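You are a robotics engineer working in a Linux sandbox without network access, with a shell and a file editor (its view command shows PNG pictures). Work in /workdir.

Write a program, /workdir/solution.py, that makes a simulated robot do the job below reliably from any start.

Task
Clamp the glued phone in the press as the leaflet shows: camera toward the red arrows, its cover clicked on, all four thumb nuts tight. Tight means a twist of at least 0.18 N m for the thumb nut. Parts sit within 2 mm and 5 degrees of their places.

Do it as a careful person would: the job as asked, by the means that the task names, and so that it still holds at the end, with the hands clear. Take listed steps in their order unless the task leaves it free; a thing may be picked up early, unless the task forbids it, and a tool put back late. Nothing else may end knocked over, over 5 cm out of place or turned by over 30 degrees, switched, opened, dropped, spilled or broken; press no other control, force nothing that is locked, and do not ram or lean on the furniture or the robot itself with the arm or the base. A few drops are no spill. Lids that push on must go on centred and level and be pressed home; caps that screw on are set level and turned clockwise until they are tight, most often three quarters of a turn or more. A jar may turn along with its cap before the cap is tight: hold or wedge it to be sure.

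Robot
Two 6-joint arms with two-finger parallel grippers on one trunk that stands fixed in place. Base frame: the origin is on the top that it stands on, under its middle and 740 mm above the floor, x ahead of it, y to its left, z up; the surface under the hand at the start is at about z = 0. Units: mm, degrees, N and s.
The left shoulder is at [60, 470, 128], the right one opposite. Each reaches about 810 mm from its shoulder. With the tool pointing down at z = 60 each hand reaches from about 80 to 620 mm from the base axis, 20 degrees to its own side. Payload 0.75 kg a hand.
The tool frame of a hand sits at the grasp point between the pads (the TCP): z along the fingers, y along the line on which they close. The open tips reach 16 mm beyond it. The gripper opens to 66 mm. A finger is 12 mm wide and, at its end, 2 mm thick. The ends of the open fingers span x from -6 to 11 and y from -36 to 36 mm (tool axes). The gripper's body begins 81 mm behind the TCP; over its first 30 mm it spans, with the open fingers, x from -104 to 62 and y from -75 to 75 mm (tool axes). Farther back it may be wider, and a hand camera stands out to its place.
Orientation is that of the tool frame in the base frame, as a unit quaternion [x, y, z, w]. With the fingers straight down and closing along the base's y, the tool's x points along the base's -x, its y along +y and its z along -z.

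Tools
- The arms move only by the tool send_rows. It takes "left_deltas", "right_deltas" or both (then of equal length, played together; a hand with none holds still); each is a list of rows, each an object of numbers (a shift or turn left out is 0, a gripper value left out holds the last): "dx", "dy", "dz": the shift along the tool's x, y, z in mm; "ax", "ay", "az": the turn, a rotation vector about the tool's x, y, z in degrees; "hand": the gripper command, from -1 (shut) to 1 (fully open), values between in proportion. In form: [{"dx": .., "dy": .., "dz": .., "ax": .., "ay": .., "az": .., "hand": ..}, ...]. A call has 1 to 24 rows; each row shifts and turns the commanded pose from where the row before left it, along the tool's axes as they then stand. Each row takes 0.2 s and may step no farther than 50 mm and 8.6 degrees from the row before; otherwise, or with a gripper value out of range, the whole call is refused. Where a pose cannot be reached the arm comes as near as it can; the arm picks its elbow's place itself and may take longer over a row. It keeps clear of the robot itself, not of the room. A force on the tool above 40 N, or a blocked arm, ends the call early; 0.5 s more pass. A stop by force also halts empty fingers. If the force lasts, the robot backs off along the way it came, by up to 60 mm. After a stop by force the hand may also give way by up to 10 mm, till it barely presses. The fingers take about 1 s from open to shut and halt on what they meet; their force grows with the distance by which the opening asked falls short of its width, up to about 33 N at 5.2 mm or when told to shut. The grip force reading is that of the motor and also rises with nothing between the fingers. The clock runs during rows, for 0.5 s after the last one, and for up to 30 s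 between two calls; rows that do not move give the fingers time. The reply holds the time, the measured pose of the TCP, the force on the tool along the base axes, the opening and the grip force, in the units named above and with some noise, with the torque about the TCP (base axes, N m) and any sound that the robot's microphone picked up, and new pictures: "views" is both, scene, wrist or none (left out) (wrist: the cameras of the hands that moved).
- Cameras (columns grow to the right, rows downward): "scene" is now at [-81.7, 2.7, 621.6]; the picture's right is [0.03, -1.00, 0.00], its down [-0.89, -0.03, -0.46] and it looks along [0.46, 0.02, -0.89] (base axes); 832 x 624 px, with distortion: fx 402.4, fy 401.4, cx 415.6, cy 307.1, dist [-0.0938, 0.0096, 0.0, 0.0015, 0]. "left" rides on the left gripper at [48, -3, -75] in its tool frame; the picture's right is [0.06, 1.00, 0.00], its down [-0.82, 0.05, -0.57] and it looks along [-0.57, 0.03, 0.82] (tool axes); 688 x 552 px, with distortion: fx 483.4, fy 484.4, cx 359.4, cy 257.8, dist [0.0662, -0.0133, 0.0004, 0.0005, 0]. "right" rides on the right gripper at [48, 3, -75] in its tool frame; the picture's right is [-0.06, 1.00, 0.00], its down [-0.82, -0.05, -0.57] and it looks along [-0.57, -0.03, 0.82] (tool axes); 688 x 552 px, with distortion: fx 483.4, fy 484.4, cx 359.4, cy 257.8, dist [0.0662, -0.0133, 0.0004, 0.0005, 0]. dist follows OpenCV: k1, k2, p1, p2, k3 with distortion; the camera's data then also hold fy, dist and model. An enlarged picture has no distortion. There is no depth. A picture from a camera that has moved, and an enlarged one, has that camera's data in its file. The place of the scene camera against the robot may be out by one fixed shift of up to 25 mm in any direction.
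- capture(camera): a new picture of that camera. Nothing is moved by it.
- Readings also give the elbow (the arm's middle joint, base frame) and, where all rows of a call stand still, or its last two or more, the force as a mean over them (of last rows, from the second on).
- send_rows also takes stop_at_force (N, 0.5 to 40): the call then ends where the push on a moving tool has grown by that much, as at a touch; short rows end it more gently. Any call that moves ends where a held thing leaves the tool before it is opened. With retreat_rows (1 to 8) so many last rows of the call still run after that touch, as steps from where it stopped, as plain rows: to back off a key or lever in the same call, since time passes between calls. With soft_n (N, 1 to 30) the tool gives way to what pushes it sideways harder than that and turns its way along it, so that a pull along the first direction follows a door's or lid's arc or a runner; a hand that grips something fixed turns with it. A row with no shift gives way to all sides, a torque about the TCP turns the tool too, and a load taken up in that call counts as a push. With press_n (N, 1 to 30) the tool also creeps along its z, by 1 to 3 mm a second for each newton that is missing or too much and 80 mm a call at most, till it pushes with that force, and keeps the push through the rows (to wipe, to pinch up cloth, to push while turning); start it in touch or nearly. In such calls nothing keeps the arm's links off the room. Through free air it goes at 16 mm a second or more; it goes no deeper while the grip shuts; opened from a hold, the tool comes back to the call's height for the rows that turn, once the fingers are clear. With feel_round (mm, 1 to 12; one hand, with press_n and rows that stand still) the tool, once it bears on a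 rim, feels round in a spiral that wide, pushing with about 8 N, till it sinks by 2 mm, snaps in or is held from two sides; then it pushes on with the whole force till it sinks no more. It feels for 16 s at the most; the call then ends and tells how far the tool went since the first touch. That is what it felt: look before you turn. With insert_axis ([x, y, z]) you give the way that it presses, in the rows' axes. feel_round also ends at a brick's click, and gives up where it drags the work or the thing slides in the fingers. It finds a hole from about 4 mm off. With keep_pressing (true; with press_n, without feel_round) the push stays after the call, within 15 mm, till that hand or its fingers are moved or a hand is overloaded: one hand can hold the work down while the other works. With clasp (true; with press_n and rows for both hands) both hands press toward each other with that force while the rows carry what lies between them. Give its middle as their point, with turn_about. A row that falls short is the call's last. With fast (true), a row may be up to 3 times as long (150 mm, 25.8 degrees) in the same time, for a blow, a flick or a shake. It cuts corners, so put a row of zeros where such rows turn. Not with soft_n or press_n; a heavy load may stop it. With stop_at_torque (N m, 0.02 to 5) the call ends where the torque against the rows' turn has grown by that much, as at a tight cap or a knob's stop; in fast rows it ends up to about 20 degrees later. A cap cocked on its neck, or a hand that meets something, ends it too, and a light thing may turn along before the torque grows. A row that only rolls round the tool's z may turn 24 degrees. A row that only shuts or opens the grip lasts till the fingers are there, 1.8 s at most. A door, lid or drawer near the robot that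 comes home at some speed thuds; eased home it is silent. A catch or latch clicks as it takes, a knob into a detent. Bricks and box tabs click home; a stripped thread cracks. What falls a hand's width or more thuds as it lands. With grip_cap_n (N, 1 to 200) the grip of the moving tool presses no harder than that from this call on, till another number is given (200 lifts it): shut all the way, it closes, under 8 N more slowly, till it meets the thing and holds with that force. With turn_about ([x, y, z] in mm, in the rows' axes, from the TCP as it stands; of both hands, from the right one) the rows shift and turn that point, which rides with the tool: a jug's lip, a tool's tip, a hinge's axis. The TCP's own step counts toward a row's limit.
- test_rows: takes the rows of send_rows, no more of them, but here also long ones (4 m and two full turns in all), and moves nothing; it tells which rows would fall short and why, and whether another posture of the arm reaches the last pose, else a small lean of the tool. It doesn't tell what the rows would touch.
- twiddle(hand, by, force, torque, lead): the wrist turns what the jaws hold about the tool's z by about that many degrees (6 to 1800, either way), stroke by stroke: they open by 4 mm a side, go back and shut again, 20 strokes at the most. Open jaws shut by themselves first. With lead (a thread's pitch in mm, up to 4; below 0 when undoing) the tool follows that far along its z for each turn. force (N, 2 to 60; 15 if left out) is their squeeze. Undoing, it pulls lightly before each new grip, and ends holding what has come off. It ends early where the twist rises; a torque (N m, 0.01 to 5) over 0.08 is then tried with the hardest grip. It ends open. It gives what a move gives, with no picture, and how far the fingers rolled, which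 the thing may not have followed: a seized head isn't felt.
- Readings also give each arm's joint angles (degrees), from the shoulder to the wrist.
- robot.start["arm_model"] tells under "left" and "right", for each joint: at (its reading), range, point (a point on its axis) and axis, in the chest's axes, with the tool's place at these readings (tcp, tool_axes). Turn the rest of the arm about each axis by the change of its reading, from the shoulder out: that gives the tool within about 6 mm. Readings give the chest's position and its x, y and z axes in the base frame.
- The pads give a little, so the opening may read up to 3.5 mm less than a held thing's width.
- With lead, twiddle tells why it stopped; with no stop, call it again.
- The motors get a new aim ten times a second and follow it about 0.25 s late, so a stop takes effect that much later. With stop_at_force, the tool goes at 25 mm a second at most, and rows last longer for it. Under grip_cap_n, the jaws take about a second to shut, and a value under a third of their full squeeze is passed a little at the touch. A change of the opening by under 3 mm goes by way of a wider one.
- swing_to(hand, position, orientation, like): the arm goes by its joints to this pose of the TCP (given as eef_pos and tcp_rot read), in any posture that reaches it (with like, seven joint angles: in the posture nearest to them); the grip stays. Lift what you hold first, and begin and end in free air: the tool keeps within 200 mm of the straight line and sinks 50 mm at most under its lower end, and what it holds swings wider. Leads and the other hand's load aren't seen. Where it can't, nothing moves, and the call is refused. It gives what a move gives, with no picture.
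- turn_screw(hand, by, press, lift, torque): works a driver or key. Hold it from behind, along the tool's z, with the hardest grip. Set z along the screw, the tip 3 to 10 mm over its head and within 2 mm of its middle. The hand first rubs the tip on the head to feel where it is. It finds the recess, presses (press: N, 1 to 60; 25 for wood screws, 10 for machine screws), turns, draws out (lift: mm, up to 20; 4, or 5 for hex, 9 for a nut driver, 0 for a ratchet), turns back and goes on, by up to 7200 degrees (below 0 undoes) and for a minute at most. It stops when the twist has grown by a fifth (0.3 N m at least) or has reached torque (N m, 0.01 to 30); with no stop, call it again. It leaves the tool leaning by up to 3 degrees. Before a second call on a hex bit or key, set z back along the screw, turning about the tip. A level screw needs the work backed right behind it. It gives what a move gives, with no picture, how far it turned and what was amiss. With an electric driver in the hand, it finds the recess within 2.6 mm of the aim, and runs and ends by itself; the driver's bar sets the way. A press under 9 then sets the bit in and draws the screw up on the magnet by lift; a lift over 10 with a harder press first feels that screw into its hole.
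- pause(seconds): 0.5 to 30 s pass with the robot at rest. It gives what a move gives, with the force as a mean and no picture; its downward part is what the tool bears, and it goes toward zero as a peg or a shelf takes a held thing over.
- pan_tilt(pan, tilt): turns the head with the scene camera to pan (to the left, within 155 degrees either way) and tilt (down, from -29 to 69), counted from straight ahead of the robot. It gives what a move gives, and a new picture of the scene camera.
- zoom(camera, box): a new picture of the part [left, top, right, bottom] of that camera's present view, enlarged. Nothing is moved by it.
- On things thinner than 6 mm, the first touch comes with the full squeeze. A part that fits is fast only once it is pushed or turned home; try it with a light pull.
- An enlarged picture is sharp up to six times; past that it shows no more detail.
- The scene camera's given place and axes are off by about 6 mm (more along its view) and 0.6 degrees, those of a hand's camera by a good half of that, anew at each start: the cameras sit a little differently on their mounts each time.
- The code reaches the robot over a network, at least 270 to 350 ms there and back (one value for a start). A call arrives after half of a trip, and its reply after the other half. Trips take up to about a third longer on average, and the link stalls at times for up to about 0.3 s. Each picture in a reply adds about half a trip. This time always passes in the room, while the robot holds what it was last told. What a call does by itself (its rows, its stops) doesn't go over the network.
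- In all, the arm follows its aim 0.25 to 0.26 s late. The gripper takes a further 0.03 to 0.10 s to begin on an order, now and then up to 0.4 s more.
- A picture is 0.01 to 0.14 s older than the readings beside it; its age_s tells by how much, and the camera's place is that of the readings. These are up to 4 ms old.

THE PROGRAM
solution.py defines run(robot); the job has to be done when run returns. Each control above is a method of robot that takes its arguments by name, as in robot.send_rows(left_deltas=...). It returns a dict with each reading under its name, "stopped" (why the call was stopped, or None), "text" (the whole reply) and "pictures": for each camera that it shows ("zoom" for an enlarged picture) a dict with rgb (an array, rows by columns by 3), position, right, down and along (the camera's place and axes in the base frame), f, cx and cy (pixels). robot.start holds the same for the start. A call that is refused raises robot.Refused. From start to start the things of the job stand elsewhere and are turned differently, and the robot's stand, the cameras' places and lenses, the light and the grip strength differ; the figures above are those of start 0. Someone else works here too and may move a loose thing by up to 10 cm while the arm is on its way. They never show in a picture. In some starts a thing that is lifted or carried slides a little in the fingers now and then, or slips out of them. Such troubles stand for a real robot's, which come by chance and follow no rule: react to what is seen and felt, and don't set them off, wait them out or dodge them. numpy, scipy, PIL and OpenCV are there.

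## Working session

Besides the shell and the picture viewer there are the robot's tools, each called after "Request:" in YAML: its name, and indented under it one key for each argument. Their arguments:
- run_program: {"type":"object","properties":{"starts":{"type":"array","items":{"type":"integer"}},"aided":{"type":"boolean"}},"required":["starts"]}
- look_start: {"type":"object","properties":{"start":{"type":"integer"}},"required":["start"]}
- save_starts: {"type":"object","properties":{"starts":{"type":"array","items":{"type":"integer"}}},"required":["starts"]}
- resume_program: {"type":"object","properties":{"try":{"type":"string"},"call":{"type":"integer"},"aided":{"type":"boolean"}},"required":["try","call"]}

Start 0 reads:
time_s: 0.0
left_eef_pos: [342.9, 89.4, 217.2]
left_tcp_rot: [0.0, 1.0, 0.005, -0.003]
left_wrist_force: [0.0, 0.6, -1.3]
left_moment: [-0.02, -0.01, 0.02]
left_gripper_width: 65.9
left_grip_force: 0.1
left_joint angles: [53.4, 24.8, 0.0, 57.2, 0.0, 98.8, 53.3]
left_elbow: [164.7, 326.2, 374.8]
right_eef_pos: [370.0, -195.3, 217.9]
right_tcp_rot: [-0.001, 1.0, -0.004, -0.004]
right_wrist_force: [-0.6, -0.6, 0.0]
right_moment: [0.0, 0.02, -0.03]
right_gripper_width: 66.1
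right_grip_force: 0.1
right_joint angles: [41.5, 11.2, 0.0, 77.4, 0.0, 92.1, 41.4]
right_elbow: [146.1, -391.3, 405.8]
chest position: [0.1, -0.1, 127.9]
chest axes: [[1.0, 0.0, 0.0], [0.0, 1.0, 0.0], [0.0, 0.0, 1.0]]
head pan, tilt: [2.0, 62.3]
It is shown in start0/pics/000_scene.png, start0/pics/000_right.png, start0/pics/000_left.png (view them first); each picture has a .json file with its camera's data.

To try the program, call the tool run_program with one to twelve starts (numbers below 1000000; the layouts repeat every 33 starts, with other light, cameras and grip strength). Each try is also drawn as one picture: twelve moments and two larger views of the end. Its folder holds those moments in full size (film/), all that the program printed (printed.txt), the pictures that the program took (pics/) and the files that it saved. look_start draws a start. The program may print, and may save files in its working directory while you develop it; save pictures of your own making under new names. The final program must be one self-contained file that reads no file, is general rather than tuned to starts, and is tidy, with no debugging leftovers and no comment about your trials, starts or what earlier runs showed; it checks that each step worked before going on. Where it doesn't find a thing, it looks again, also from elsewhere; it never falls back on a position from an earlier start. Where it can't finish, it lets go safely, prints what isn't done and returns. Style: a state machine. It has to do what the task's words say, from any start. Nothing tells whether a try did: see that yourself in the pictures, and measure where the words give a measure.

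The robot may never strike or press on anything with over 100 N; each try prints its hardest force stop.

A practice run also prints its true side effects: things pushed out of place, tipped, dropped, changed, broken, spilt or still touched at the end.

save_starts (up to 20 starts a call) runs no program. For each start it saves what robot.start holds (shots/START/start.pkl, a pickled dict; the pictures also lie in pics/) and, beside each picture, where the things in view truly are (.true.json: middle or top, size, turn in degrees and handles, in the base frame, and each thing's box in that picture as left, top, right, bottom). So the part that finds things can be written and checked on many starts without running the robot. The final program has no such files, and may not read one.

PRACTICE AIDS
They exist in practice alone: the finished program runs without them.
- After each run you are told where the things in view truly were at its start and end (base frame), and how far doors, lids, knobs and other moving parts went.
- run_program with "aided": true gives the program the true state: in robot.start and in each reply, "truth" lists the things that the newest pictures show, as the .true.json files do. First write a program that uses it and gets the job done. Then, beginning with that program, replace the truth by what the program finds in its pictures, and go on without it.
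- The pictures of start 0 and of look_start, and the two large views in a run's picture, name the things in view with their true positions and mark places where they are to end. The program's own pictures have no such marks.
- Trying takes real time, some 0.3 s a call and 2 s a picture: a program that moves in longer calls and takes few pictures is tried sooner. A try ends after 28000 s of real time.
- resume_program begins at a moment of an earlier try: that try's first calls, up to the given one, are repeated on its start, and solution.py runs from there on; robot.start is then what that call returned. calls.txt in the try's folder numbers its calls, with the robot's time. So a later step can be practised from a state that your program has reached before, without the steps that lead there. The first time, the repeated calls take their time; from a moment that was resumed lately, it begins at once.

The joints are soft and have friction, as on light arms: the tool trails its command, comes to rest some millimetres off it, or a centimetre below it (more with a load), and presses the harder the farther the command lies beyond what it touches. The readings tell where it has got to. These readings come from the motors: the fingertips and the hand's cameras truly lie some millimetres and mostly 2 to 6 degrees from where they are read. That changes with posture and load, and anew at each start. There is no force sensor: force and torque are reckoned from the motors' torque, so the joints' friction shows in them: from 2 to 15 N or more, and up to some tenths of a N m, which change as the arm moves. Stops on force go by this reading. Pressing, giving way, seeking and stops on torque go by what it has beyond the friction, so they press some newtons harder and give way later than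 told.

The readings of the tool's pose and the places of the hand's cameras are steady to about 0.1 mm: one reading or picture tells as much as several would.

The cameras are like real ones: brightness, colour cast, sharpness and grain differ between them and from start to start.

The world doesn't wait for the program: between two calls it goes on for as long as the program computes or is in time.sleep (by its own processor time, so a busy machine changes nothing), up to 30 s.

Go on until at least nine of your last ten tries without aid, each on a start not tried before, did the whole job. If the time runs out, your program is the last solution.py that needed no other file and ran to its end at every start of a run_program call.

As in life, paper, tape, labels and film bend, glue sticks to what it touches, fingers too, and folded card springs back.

```bash
cd /workdir && ls -laR . | head -50 && cat start0/pics/*.json && nproc && free -g && python3 -c "import cv2, numpy, scipy; print(cv2.__version__, numpy.__version__, scipy.__version__)"; pip list 2>/dev/null
```

```text
.:
total 16
drwxr-xr-x  4 agent agent 4096 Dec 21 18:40 .
drwxr-xr-x 22 root  root  4096 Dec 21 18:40 ..
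drwxr-xr-x  2 agent agent 4096 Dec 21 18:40 pics
drwxr-xr-x  3 agent agent 4096 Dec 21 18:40 start0

./pics:
total 8
drwxr-xr-x 2 agent agent 4096 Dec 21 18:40 .
drwxr-xr-x 4 agent agent 4096 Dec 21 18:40 ..

./start0:
total 12
drwxr-xr-x 3 agent agent 4096 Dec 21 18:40 .
drwxr-xr-x 4 agent agent 4096 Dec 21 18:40 ..
drwxr-xr-x 2 agent agent 4096 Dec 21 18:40 pics

./start0/pics:
total 1480
drwxr-xr-x 2 agent agent   4096 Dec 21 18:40 .
drwxr-xr-x 3 agent agent   4096 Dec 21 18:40 ..
-rw-r--r-- 1 agent agent    272 Jan  1  1970 000_left.json
-rw-r--r-- 1 agent agent 434519 Jan  1  1970 000_left.png
-rw-r--r-- 1 agent agent    276 Jan  1  1970 000_right.json
-rw-r--r-- 1 agent agent 406984 Jan  1  1970 000_right.png
-rw-r--r-- 1 agent agent    267 Jan  1  1970 000_scene.json
-rw-r--r-- 1 agent agent 644057 Jan  1  1970 000_scene.png
{"position": [295.2, 85.0, 292.7], "right": [-0.0586, 0.9982, 0.0112], "down": [0.8211, 0.0418, 0.5692], "along": [0.5677, 0.0425, -0.8221], "f": 483.4, "cx": 359.4, "cy": 257.8, "fy": 484.4, "dist": [0.0662, -0.0133, 0.0004, 0.0005, 0], "model": "radial", "age_s": 0.016}{"position": [322.2, -192.8, 293.0], "right": [0.0593, 0.9982, -0.0092], "down": [0.8221, -0.0436, 0.5676], "along": [0.5662, -0.0413, -0.8233], "f": 483.4, "cx": 359.4, "cy": 257.8, "fy": 484.4, "dist": [0.0662, -0.0133, 0.0004, 0.0005, 0], "model": "radial", "age_s": 0.019}{"position": [-81.7, 2.7, 621.6], "right": [0.0345, -0.9994, 0.0], "down": [-0.8851, -0.0306, -0.4645], "along": [0.4642, 0.016, -0.8856], "f": 402.4, "cx": 415.6, "cy": 307.1, "fy": 401.4, "dist": [-0.0938, 0.0096, 0.0, 0.0015, 0], "model": "radial", "age_s": 0.047}2
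               total        used        free      shared  buff/cache   available
Mem:               3           0           3           0           0           3
Swap:              0           0           0
4.12.0 2.3.5 1.16.1
```

View /workdir/start0/pics/000_scene.png

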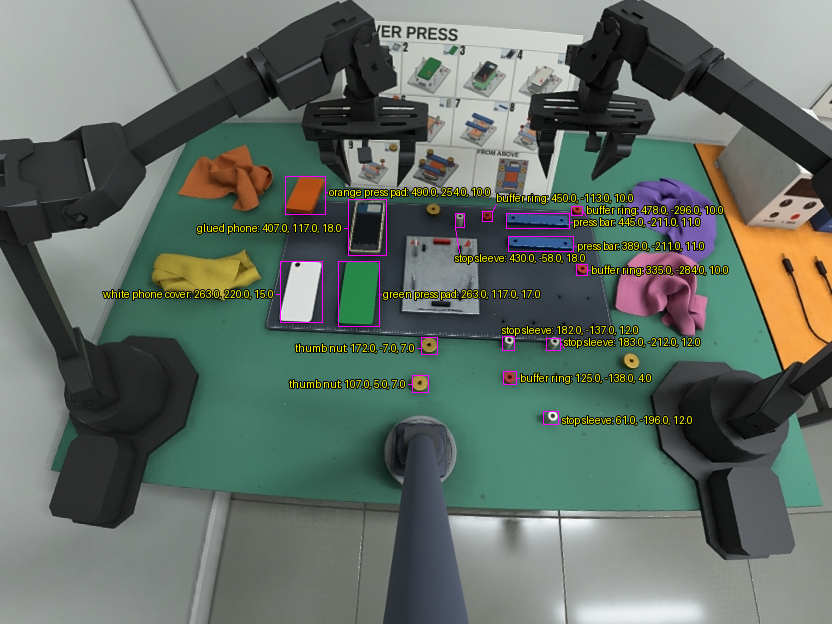

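View /workdir/start0/pics/000_left.png

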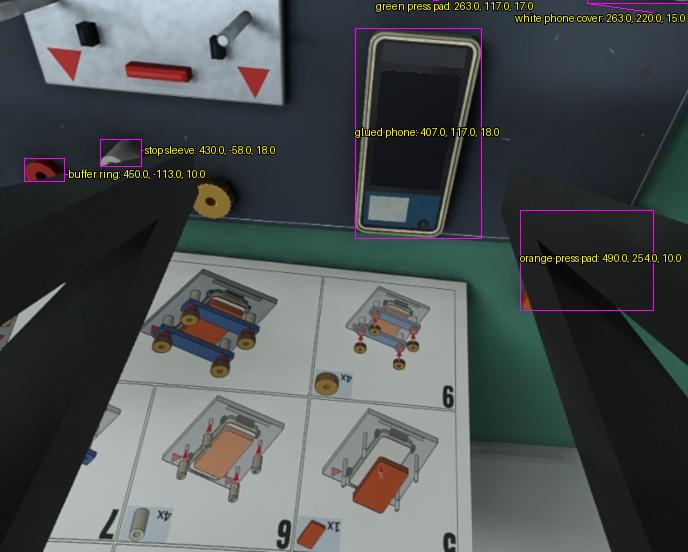

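View /workdir/start0/pics/000_right.png

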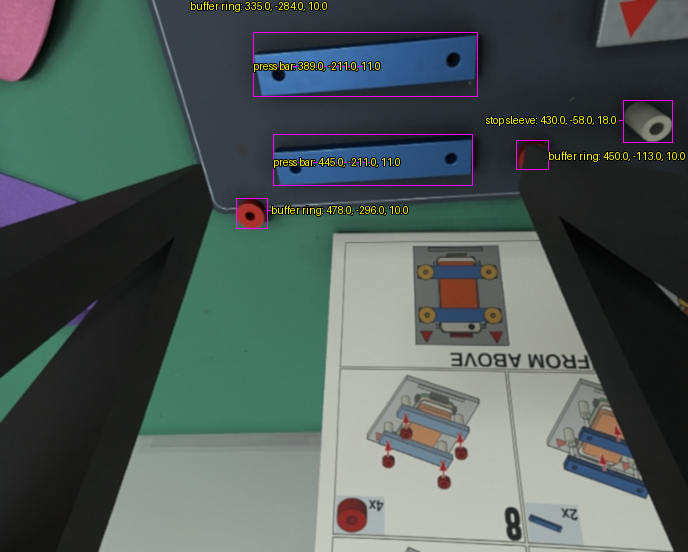

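Request:
save_starts:
  starts: [0,1,2,3,4,5,6,7,8,9,10,11,12,13,14,15,16,17,18,19]

```text
shots/0: start.pkl, pics/000_scene.true.json, pics/000_right.true.json, pics/000_left.true.json
shots/1: start.pkl, pics/000_scene.true.json, pics/000_right.true.json, pics/000_left.true.json
shots/2: start.pkl, pics/000_scene.true.json, pics/000_right.true.json, pics/000_left.true.json
shots/3: start.pkl, pics/000_scene.true.json, pics/000_right.true.json, pics/000_left.true.json
shots/4: start.pkl, pics/000_scene.true.json, pics/000_right.true.json, pics/000_left.true.json
shots/5: start.pkl, pics/000_scene.true.json, pics/000_right.true.json, pics/000_left.true.json
shots/6: start.pkl, pics/000_scene.true.json, pics/000_right.true.json, pics/000_left.true.json
shots/7: start.pkl, pics/000_scene.true.json, pics/000_right.true.json, pics/000_left.true.json
shots/8: start.pkl, pics/000_scene.true.json, pics/000_right.true.json, pics/000_left.true.json
shots/9: start.pkl, pics/000_scene.true.json, pics/000_right.true.json, pics/000_left.true.json
shots/10: start.pkl, pics/000_scene.true.json, pics/000_right.true.json, pics/000_left.true.json
shots/11: start.pkl, pics/000_scene.true.json, pics/000_right.true.json, pics/000_left.true.json
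shots/12: start.pkl, pics/000_scene.true.json, pics/000_right.true.json, pics/000_left.true.json
shots/13: start.pkl, pics/000_scene.true.json, pics/000_right.true.json, pics/000_left.true.json
shots/14: start.pkl, pics/000_scene.true.json, pics/000_right.true.json, pics/000_left.true.json
shots/15: start.pkl, pics/000_scene.true.json, pics/000_right.true.json, pics/000_left.true.json
shots/16: start.pkl, pics/000_scene.true.json, pics/000_right.true.json, pics/000_left.true.json
shots/17: start.pkl, pics/000_scene.true.json, pics/000_right.true.json, pics/000_left.true.json
shots/18: start.pkl, pics/000_scene.true.json, pics/000_right.true.json, pics/000_left.true.json
shots/19: start.pkl, pics/000_scene.true.json, pics/000_right.true.json, pics/000_left.true.json
```

```bash
cd /workdir && ls shots/0 shots/0/pics && cat shots/0/pics/000_scene.true.json && python3 -c "
import pickle
d=pickle.load(open('shots/0/start.pkl','rb'))
for k,v in d.items():
    if k=='pictures':
        for c,p in v.items():
            print(c,{a:(b.shape if a=='rgb' else b) for a,b in p.items()})
    else: print(k,':',v)
"
```

```text
shots/0:
pics
start.pkl

shots/0/pics:
000_left.json
000_left.png
000_left.true.json
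000_right.json
000_right.png
000_right.true.json
000_scene.json
000_scene.png
000_scene.true.json
{"time_s": 0.0, "things": [{"name": "green press pad", "centre": [263.0, 117.0, 17.0], "size": [59.0, 124.0, 6.0], "yaw": -90.0, "tilt": 0, "foot_top_z": [14.0, 20.0], "box": [338, 261, 379, 326]}, {"name": "glued phone", "centre": [407.0, 117.0, 18.0], "size": [59.0, 124.0, 8.0], "yaw": -90.0, "tilt": 0, "foot_top_z": [14.0, 22.0], "box": [348, 199, 386, 255]}, {"name": "orange press pad", "centre": [490.0, 254.0, 10.0], "size": [54.0, 98.0, 10.0], "yaw": 84.0, "tilt": 6, "foot_top_z": [0.0, 20.0], "box": [285, 176, 325, 214]}, {"name": "press bar", "centre": [389.0, -211.0, 11.0], "size": [120.0, 22.0, 10.0], "yaw": -90.0, "tilt": 0, "foot_top_z": [6.0, 16.0], "box": [508, 236, 573, 251]}, {"name": "press bar", "centre": [445.0, -211.0, 11.0], "size": [120.0, 22.0, 10.0], "yaw": -90.0, "tilt": 0, "foot_top_z": [6.0, 16.0], "box": [506, 213, 569, 228]}, {"name": "stop sleeve", "centre": [183.0, -212.0, 12.0], "size": [14.0, 14.0, 25.0], "yaw": 98.0, "tilt": 0, "foot_top_z": [0.0, 25.0], "box": [546, 338, 560, 350]}, {"name": "buffer ring", "centre": [478.0, -296.0, 10.0], "size": [19.0, 19.0, 8.0], "yaw": -71.0, "tilt": 0, "foot_top_z": [6.0, 14.0], "box": [571, 206, 582, 215]}, {"name": "stop sleeve", "centre": [430.0, -58.0, 18.0], "size": [14.0, 14.0, 25.0], "yaw": 70.0, "tilt": 0, "foot_top_z": [6.0, 31.0], "box": [455, 213, 464, 227]}, {"name": "buffer ring", "centre": [450.0, -113.0, 10.0], "size": [19.0, 19.0, 8.0], "yaw": -58.0, "tilt": 0, "foot_top_z": [6.0, 14.0], "box": [482, 211, 492, 221]}, {"name": "stop sleeve", "centre": [61.0, -196.0, 12.0], "size": [14.0, 14.0, 25.0], "yaw": -11.0, "tilt": 0, "foot_top_z": [0.0, 25.0], "box": [543, 411, 558, 424]}, {"name":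 "buffer ring", "centre": [335.0, -284.0, 10.0], "size": [19.0, 19.0, 8.0], "yaw": -169.0, "tilt": 0, "foot_top_z": [6.0, 14.0], "box": [576, 264, 587, 275]}, {"name": "stop sleeve", "centre": [182.0, -137.0, 12.0], "size": [14.0, 14.0, 25.0], "yaw": -5.0, "tilt": 0, "foot_top_z": [0.0, 25.0], "box": [502, 336, 514, 350]}, {"name": "buffer ring", "centre": [125.0, -138.0, 4.0], "size": [19.0, 19.0, 8.0], "yaw": 147.0, "tilt": 0, "foot_top_z": [0.0, 8.0], "box": [503, 371, 516, 384]}, {"name": "white phone cover", "centre": [263.0, 220.0, 15.0], "size": [55.0, 120.0, 1.0], "yaw": -90.0, "tilt": 0, "foot_top_z": [14.0, 15.0], "box": [280, 261, 322, 322]}, {"name": "thumb nut", "centre": [107.0, 5.0, 7.0], "size": [26.0, 26.0, 14.0], "yaw": -178.0, "tilt": 0, "foot_top_z": [0.0, 14.0], "box": [412, 375, 428, 392]}, {"name": "thumb nut", "centre": [172.0, -7.0, 7.0], "size": [26.0, 26.0, 14.0], "yaw": 22.0, "tilt": 0, "foot_top_z": [0.0, 14.0], "box": [421, 337, 437, 354]}]}stopped : None
text : time_s: 0.0
left_eef_pos: [342.9, 89.4, 217.2]
left_tcp_rot: [0.0, 1.0, 0.005, -0.003]
left_wrist_force: [0.0, 0.6, -1.3]
left_moment: [-0.02, -0.01, 0.02]
left_gripper_width: 65.9
left_grip_force: 0.1
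left_joint angles: [53.4, 24.8, 0.0, 57.2, 0.0, 98.8, 53.3]
left_elbow: [164.7, 326.2, 374.8]
right_eef_pos: [370.0, -195.3, 217.9]
right_tcp_rot: [-0.001, 1.0, -0.004, -0.004]
right_wrist_force: [-0.6, -0.6, 0.0]
right_moment: [0.0, 0.02, -0.03]
right_gripper_width: 66.1
right_grip_force: 0.1
right_joint angles: [41.5, 11.2, 0.0, 77.4, 0.0, 92.1, 41.4]
right_elbow: [146.1, -391.3, 405.8]
chest position: [0.1, -0.1, 127.9]
chest axes: [[1.0, 0.0, 0.0], [0.0, 1.0, 0.0], [0.0, 0.0, 1.0]]
head pan, tilt: [2.0, 62.3]
time_s : 0.0
left_eef_pos : [342.9, 89.4, 217.2]
left_tcp_rot : [0.0, 1.0, 0.005, -0.003]
left_wrist_force : [0.0, 0.6, -1.3]
left_moment : [-0.02, -0.01, 0.02]
left_gripper_width : 65.9
left_grip_force : 0.1
left_joint angles : [53.4, 24.8, 0.0, 57.2, 0.0, 98.8, 53.3]
left_elbow : [164.7, 326.2, 374.8]
right_eef_pos : [370.0, -195.3, 217.9]
right_tcp_rot : [-0.001, 1.0, -0.004, -0.004]
right_wrist_force : [-0.6, -0.6, 0.0]
right_moment : [0.0, 0.02, -0.03]
right_gripper_width : 66.1
right_grip_force : 0.1
right_joint angles : [41.5, 11.2, 0.0, 77.4, 0.0, 92.1, 41.4]
right_elbow : [146.1, -391.3, 405.8]
chest position : [0.1, -0.1, 127.9]
chest axes : [[1.0, 0.0, 0.0], [0.0, 1.0, 0.0], [0.0, 0.0, 1.0]]
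head pan, tilt : [2.0, 62.3]
scene {'position': array([-81.7,   2.7, 621.6]), 'right': array([ 0.0345, -0.9994,  0.    ]), 'down': array([-0.8851, -0.0306, -0.4645]), 'along': array([ 0.4642,  0.016 , -0.8856]), 'f': 402.4, 'cx': 415.6, 'cy': 307.1, 'fy': 401.4, 'dist': array([-0.0938,  0.0096,  0.    ,  0.0015,  0.    ]), 'model': 'radial', 'age_s': 0.047, 'rgb': (624, 832, 3)}
right {'position': array([ 322.2, -192.8,  293. ]), 'right': array([ 0.0593,  0.9982, -0.0092]), 'down': array([ 0.8221, -0.0436,  0.5676]), 'along': array([ 0.5662, -0.0413, -0.8233]), 'f': 483.4, 'cx': 359.4, 'cy': 257.8, 'fy': 484.4, 'dist': array([ 0.0662, -0.0133,  0.0004,  0.0005,  0.    ]), 'model': 'radial', 'age_s': 0.019, 'rgb': (552, 688, 3)}
left {'position': array([295.2,  85. , 292.7]), 'right': array([-0.0586,  0.9982,  0.0112]), 'down': array([0.8211, 0.0418, 0.5692]), 'along': array([ 0.5677,  0.0425, -0.8221]), 'f': 483.4, 'cx': 359.4, 'cy': 257.8, 'fy': 484.4, 'dist': array([ 0.0662, -0.0133,  0.0004,  0.0005,  0.    ]), 'model': 'radial', 'age_s': 0.016, 'rgb': (552, 688, 3)}
arm_model : {'left': {'at': [53.37, 24.82, 0.0, 57.18, 0.02, 98.78, 53.28], 'range': [[-175.0, 175.0], [-104.0, 70.0], [0.0, 0.0], [2.0, 178.0], [-175.0, 175.0], [-105.0, 126.0], [-175.0, 175.0]], 'point': [[60.0, 470.0, -48.0], [60.0, 470.0, 0.0], [60.0, 470.0, 0.0], [167.4, 325.6, 247.3], [285.6, 166.6, 275.1], [344.6, 87.1, 289.0], [343.8, 88.3, 184.3]], 'axis': [[0.0, 0.0, -1.0], [0.8025, 0.5967, 0.0], [0.0, 0.0, 0.0], [0.8025, 0.5967, 0.0], [-0.5909, 0.7947, -0.1391], [0.8025, 0.5966, -0.0004], [0.0084, -0.0107, 0.9999]], 'slides': [False, False, False, False, False, False, False], 'tcp': [343.0, 89.3, 89.3], 'tool_axes': [[-1.0, 0.0008, 0.0077], [0.0009, 0.9999, 0.0107], [-0.0076, 0.0107, -0.9999]]},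 'right': {'at': [41.54, 11.25, 0.0, 77.41, 0.01, 92.11, 41.43], 'range': [[-175.0, 175.0], [-104.0, 70.0], [0.0, 0.0], [2.0, 178.0], [-175.0, 175.0], [-105.0, 126.0], [-175.0, 175.0]], 'point': [[60.0, -470.0, -48.0], [60.0, -470.0, 0.0], [60.0, -470.0, 0.0], [147.5, -392.5, 282.7], [297.2, -259.8, 287.3], [372.0, -193.5, 289.7], [370.9, -194.5, 184.9]], 'axis': [[0.0, 0.0, 1.0], [-0.6632, 0.7484, 0.0], [0.0, 0.0, 0.0], [-0.6632, 0.7484, 0.0], [0.7482, 0.663, 0.0234], [-0.6632, 0.7484, 0.0002], [-0.0101, -0.0088, -0.9999]], 'slides': [False, False, False, False, False, False, False], 'tcp': [370.0, -195.3, 89.9], 'tool_axes': [[-1.0, -0.0012, 0.0093], [-0.0013, 1.0, -0.0088], [-0.0093, -0.0088, -0.9999]]}}
```

Request:
save_starts:
  starts: [20,21,22,23,24,25,26,27,28,29,30,31,32]

```text
shots/20: start.pkl, pics/000_scene.true.json, pics/000_right.true.json, pics/000_left.true.json
shots/21: start.pkl, pics/000_scene.true.json, pics/000_right.true.json, pics/000_left.true.json
shots/22: start.pkl, pics/000_scene.true.json, pics/000_right.true.json, pics/000_left.true.json
shots/23: start.pkl, pics/000_scene.true.json, pics/000_right.true.json, pics/000_left.true.json
shots/24: start.pkl, pics/000_scene.true.json, pics/000_right.true.json, pics/000_left.true.json
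shots/25: start.pkl, pics/000_scene.true.json, pics/000_right.true.json, pics/000_left.true.json
shots/26: start.pkl, pics/000_scene.true.json, pics/000_right.true.json, pics/000_left.true.json
shots/27: start.pkl, pics/000_scene.true.json, pics/000_right.true.json, pics/000_left.true.json
shots/28: start.pkl, pics/000_scene.true.json, pics/000_right.true.json, pics/000_left.true.json
shots/29: start.pkl, pics/000_scene.true.json, pics/000_right.true.json, pics/000_left.true.json
shots/30: start.pkl, pics/000_scene.true.json, pics/000_right.true.json, pics/000_left.true.json
shots/31: start.pkl, pics/000_scene.true.json, pics/000_right.true.json, pics/000_left.true.json
shots/32: start.pkl, pics/000_scene.true.json, pics/000_right.true.json, pics/000_left.true.json
```

```bash
cd /workdir && mkdir -p tmp && python3 -c "
import cv2, numpy as np
for g in range(0,33,6):
    ims=[]
    for s in range(g,min(g+6,33)):
        im=cv2.imread(f'shots/{s}/pics/000_scene.png')[0:520]
        cv2.putText(im,str(s),(10,40),0,1.2,(0,0,255),2)
        ims.append(im)
    while len(ims)<6: ims.append(ims[0]*0)
    m=np.vstack([np.hstack(ims[i:i+2]) for i in (0,2,4)])
    cv2.imwrite(f'tmp/m{g}.jpg',m)
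"
cat > solution.py <<'EOF'
import numpy as np, cv2
def run(robot):
    r = robot.swing_to(hand='left', position=[200,330,250], orientation=[0,1,0,0])
    print(r['text'])
    r = robot.swing_to(hand='right', position=[200,-330,250], orientation=[0,1,0,0])
    print(r['text'])
    r = robot.capture(camera='scene')
    print(r['text'])
    for box in ([320,10,600,220],[335,10,475,115],[455,10,595,115],[335,100,475,205],[455,100,595,205],[370,220,510,325],[270,180,410,285],[270,240,410,345],[470,190,610,295],[400,320,540,425]):
        r = robot.zoom(camera='scene', box=box)
    print(r['text'], {k:v for k,v in r['pictures']['zoom'].items() if k!='rgb'}, r['pictures']['zoom']['rgb'].shape)
    print(r.keys())
EOF
```

```text
(no output)
```

Request:
run_program:
  starts: [0]
  aided: true

```text
start 0: the program ran to its end; ended at 10 s after 13 calls; force stops 0; side effects: none; picture: runs/003_start0/film.png
truly, at the start (base frame, mm): green press pad middle [263.0, 117.0, 17.0], turned -90.0 degrees; glued phone middle [407.0, 117.0, 18.0], turned -90.0 degrees; orange press pad middle [490.0, 254.0, 10.0], turned 84.0 degrees; press bar middle [389.0, -211.0, 11.0], turned -90.0 degrees; press bar middle [445.0, -211.0, 11.0], turned -90.0 degrees; stop sleeve middle [183.0, -212.0, 12.0], turned 98.0 degrees; buffer ring middle [478.0, -296.0, 10.0], turned -71.0 degrees; stop sleeve middle [430.0, -58.0, 18.0], turned 70.0 degrees; buffer ring middle [450.0, -113.0, 10.0], turned -58.0 degrees; stop sleeve middle [61.0, -196.0, 12.0], turned -11.0 degrees; buffer ring middle [335.0, -284.0, 10.0], turned -169.0 degrees; stop sleeve middle [182.0, -137.0, 12.0], turned -5.0 degrees; buffer ring middle [125.0, -138.0, 4.0], turned 147.0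 degrees; white phone cover middle [263.0, 220.0, 15.0], turned -90.0 degrees; thumb nut middle [107.0, 5.0, 7.0], turned -178.0 degrees; thumb nut middle [172.0, -7.0, 7.0], turned 22.0 degrees
truly, at the end (base frame, mm): green press pad middle [263.0, 117.0, 17.0], turned -90.0 degrees; glued phone middle [407.0, 117.0, 18.0], turned -90.0 degrees; orange press pad middle [490.0, 254.0, 10.0], turned 84.0 degrees; press bar middle [389.0, -211.0, 11.0], turned -90.0 degrees; press bar middle [445.0, -211.0, 11.0], turned -90.0 degrees; stop sleeve middle [183.0, -212.0, 12.0], turned 98.0 degrees; buffer ring middle [478.0, -296.0, 10.0], turned -71.0 degrees; stop sleeve middle [430.0, -58.0, 18.0], turned 70.0 degrees; buffer ring middle [450.0, -113.0, 10.0], turned -58.0 degrees; stop sleeve middle [61.0, -196.0, 12.0], turned -11.0 degrees; buffer ring middle [335.0, -284.0, 10.0], turned -169.0 degrees; stop sleeve middle [182.0, -137.0, 12.0], turned -5.0 degrees; buffer ring middle [125.0, -138.0, 4.0], turned 147.0 degrees; white phone cover middle [263.0, 220.0, 15.0], turned -90.0 degrees; thumb nut middle [107.0, 5.0, 7.0], turned -178.0 degrees; thumb nut middle [172.0, -7.0, 7.0], turned 22.0 degrees
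time_s: 2.2
left_eef_pos: [222.4, 303.7, 249.4]
left_tcp_rot: [-0.003, 1.0, 0.016, -0.011]
left_wrist_force: [-1.3, 2.3, -7.8]
left_moment: [-0.24, -0.31, 0.03]
left_gripper_width: 65.9
left_grip_force: 0.0
left_joint angles: [46.0, -22.4, 0.0, 108.4, -0.3, 96.2, 46.3]
left_elbow: [19.7, 508.8, 428.0]
right_eef_pos: [370.3, -195.4, 218.1]
right_tcp_rot: [-0.001, 1.0, -0.005, -0.003]
right_wrist_force: [-4.7, -3.7, -3.6]
right_moment: [0.22, -0.1, -0.03]
right_gripper_width: 66.1
right_grip_force: 0.1
right_joint angles: [41.6, 11.3, 0.0, 77.4, -0.2, 92.1, 41.4]
right_elbow: [146.1, -391.3, 405.8]
the left upper arm leant on something, up to 97 N
chest position: [0.1, 0.0, 127.9]
chest axes: [[1.0, 0.0001, 0.0], [-0.0001, 1.0, 0.0], [0.0, 0.0, 1.0]]
head pan, tilt: [2.0, 62.3]
hardest press of base, trunk or arm so far: 96 N
stops so far: 1
stopped (left hand): the arm was blocked (upper arm on something outside); the commanded pose is now the measured one
time_s: 4.0
left_eef_pos: [221.9, 303.4, 250.0]
left_tcp_rot: [0.0, 1.0, 0.015, -0.013]
left_wrist_force: [-2.4, 1.8, -6.7]
left_moment: [-0.21, -0.31, 0.01]
left_gripper_width: 65.9
left_grip_force: 0.0
left_joint angles: [45.9, -22.4, 0.0, 108.3, -0.1, 96.4, 45.9]
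left_elbow: [17.9, 510.8, 427.8]
right_eef_pos: [203.4, -328.0, 246.7]
right_tcp_rot: [0.0, 1.0, -0.006, -0.003]
right_wrist_force: [9.1, 5.7, 5.0]
right_moment: [0.2, -0.28, 0.01]
right_gripper_width: 66.1
right_grip_force: 0.0
right_joint angles: [44.9, -29.1, 0.0, 113.9, -0.1, 96.1, 44.8]
right_elbow: [-4.7, -537.5, 418.7]
the left upper arm leant on something, up to 9 N
chest position: [0.1, -0.1, 127.9]
chest axes: [[1.0, 0.0, 0.0], [0.0, 1.0, 0.0], [0.0, 0.0, 1.0]]
head pan, tilt: [2.0, 62.3]
hardest press of base, trunk or arm so far: 96 N
stops so far: 1
taken
5.85 times; it has an f, cx and cy of its own {'position': array([-81.7,   2.7, 621.6]), 'right': array([ 0.0345, -0.9994,  0.    ]), 'down': array([-0.8851, -0.0306, -0.4645]), 'along': array([ 0.4642,  0.016 , -0.8856]), 'f': 2354.1, 'cx': 92.4, 'cy': -75.9, 'age_s': 0.028} (627, 832, 3)
dict_keys(['stopped', 'text', '5.85 times; it has an f, cx and cy of its own', 'truth', 'pictures'])
```

```bash
cd /workdir && ls -R runs/003_start0 && cat runs/003_start0/calls.txt
```

```text
runs/003_start0:
calls.txt
film
film.png
pics
printed.txt
solution.py

runs/003_start0/film:
00_0s.png
01_0s.png
02_4s.png
03_4s.png
04_4s.png
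05_4s.png
06_10s.png
07_10s.png
08_10s.png
09_10s.png
10_10s.png
11_10s.png

runs/003_start0/pics:
000_left.json
000_left.png
000_right.json
000_right.png
000_scene.json
000_scene.png
003_scene.json
003_scene.png
004_zoom.json
004_zoom.png
005_zoom.json
005_zoom.png
006_zoom.json
006_zoom.png
007_zoom.json
007_zoom.png
008_zoom.json
008_zoom.png
009_zoom.json
009_zoom.png
010_zoom.json
010_zoom.png
011_zoom.json
011_zoom.png
012_zoom.json
012_zoom.png
013_zoom.json
013_zoom.png
1 2.2 s swing_to
2 4.0 s swing_to
3 4.4 s capture
4 4.9 s zoom
5 5.4 s zoom
6 6.0 s zoom
7 6.5 s zoom
8 7.1 s zoom
9 7.7 s zoom
10 8.2 s zoom
11 8.7 s zoom
12 9.3 s zoom
13 9.8 s zoom
```

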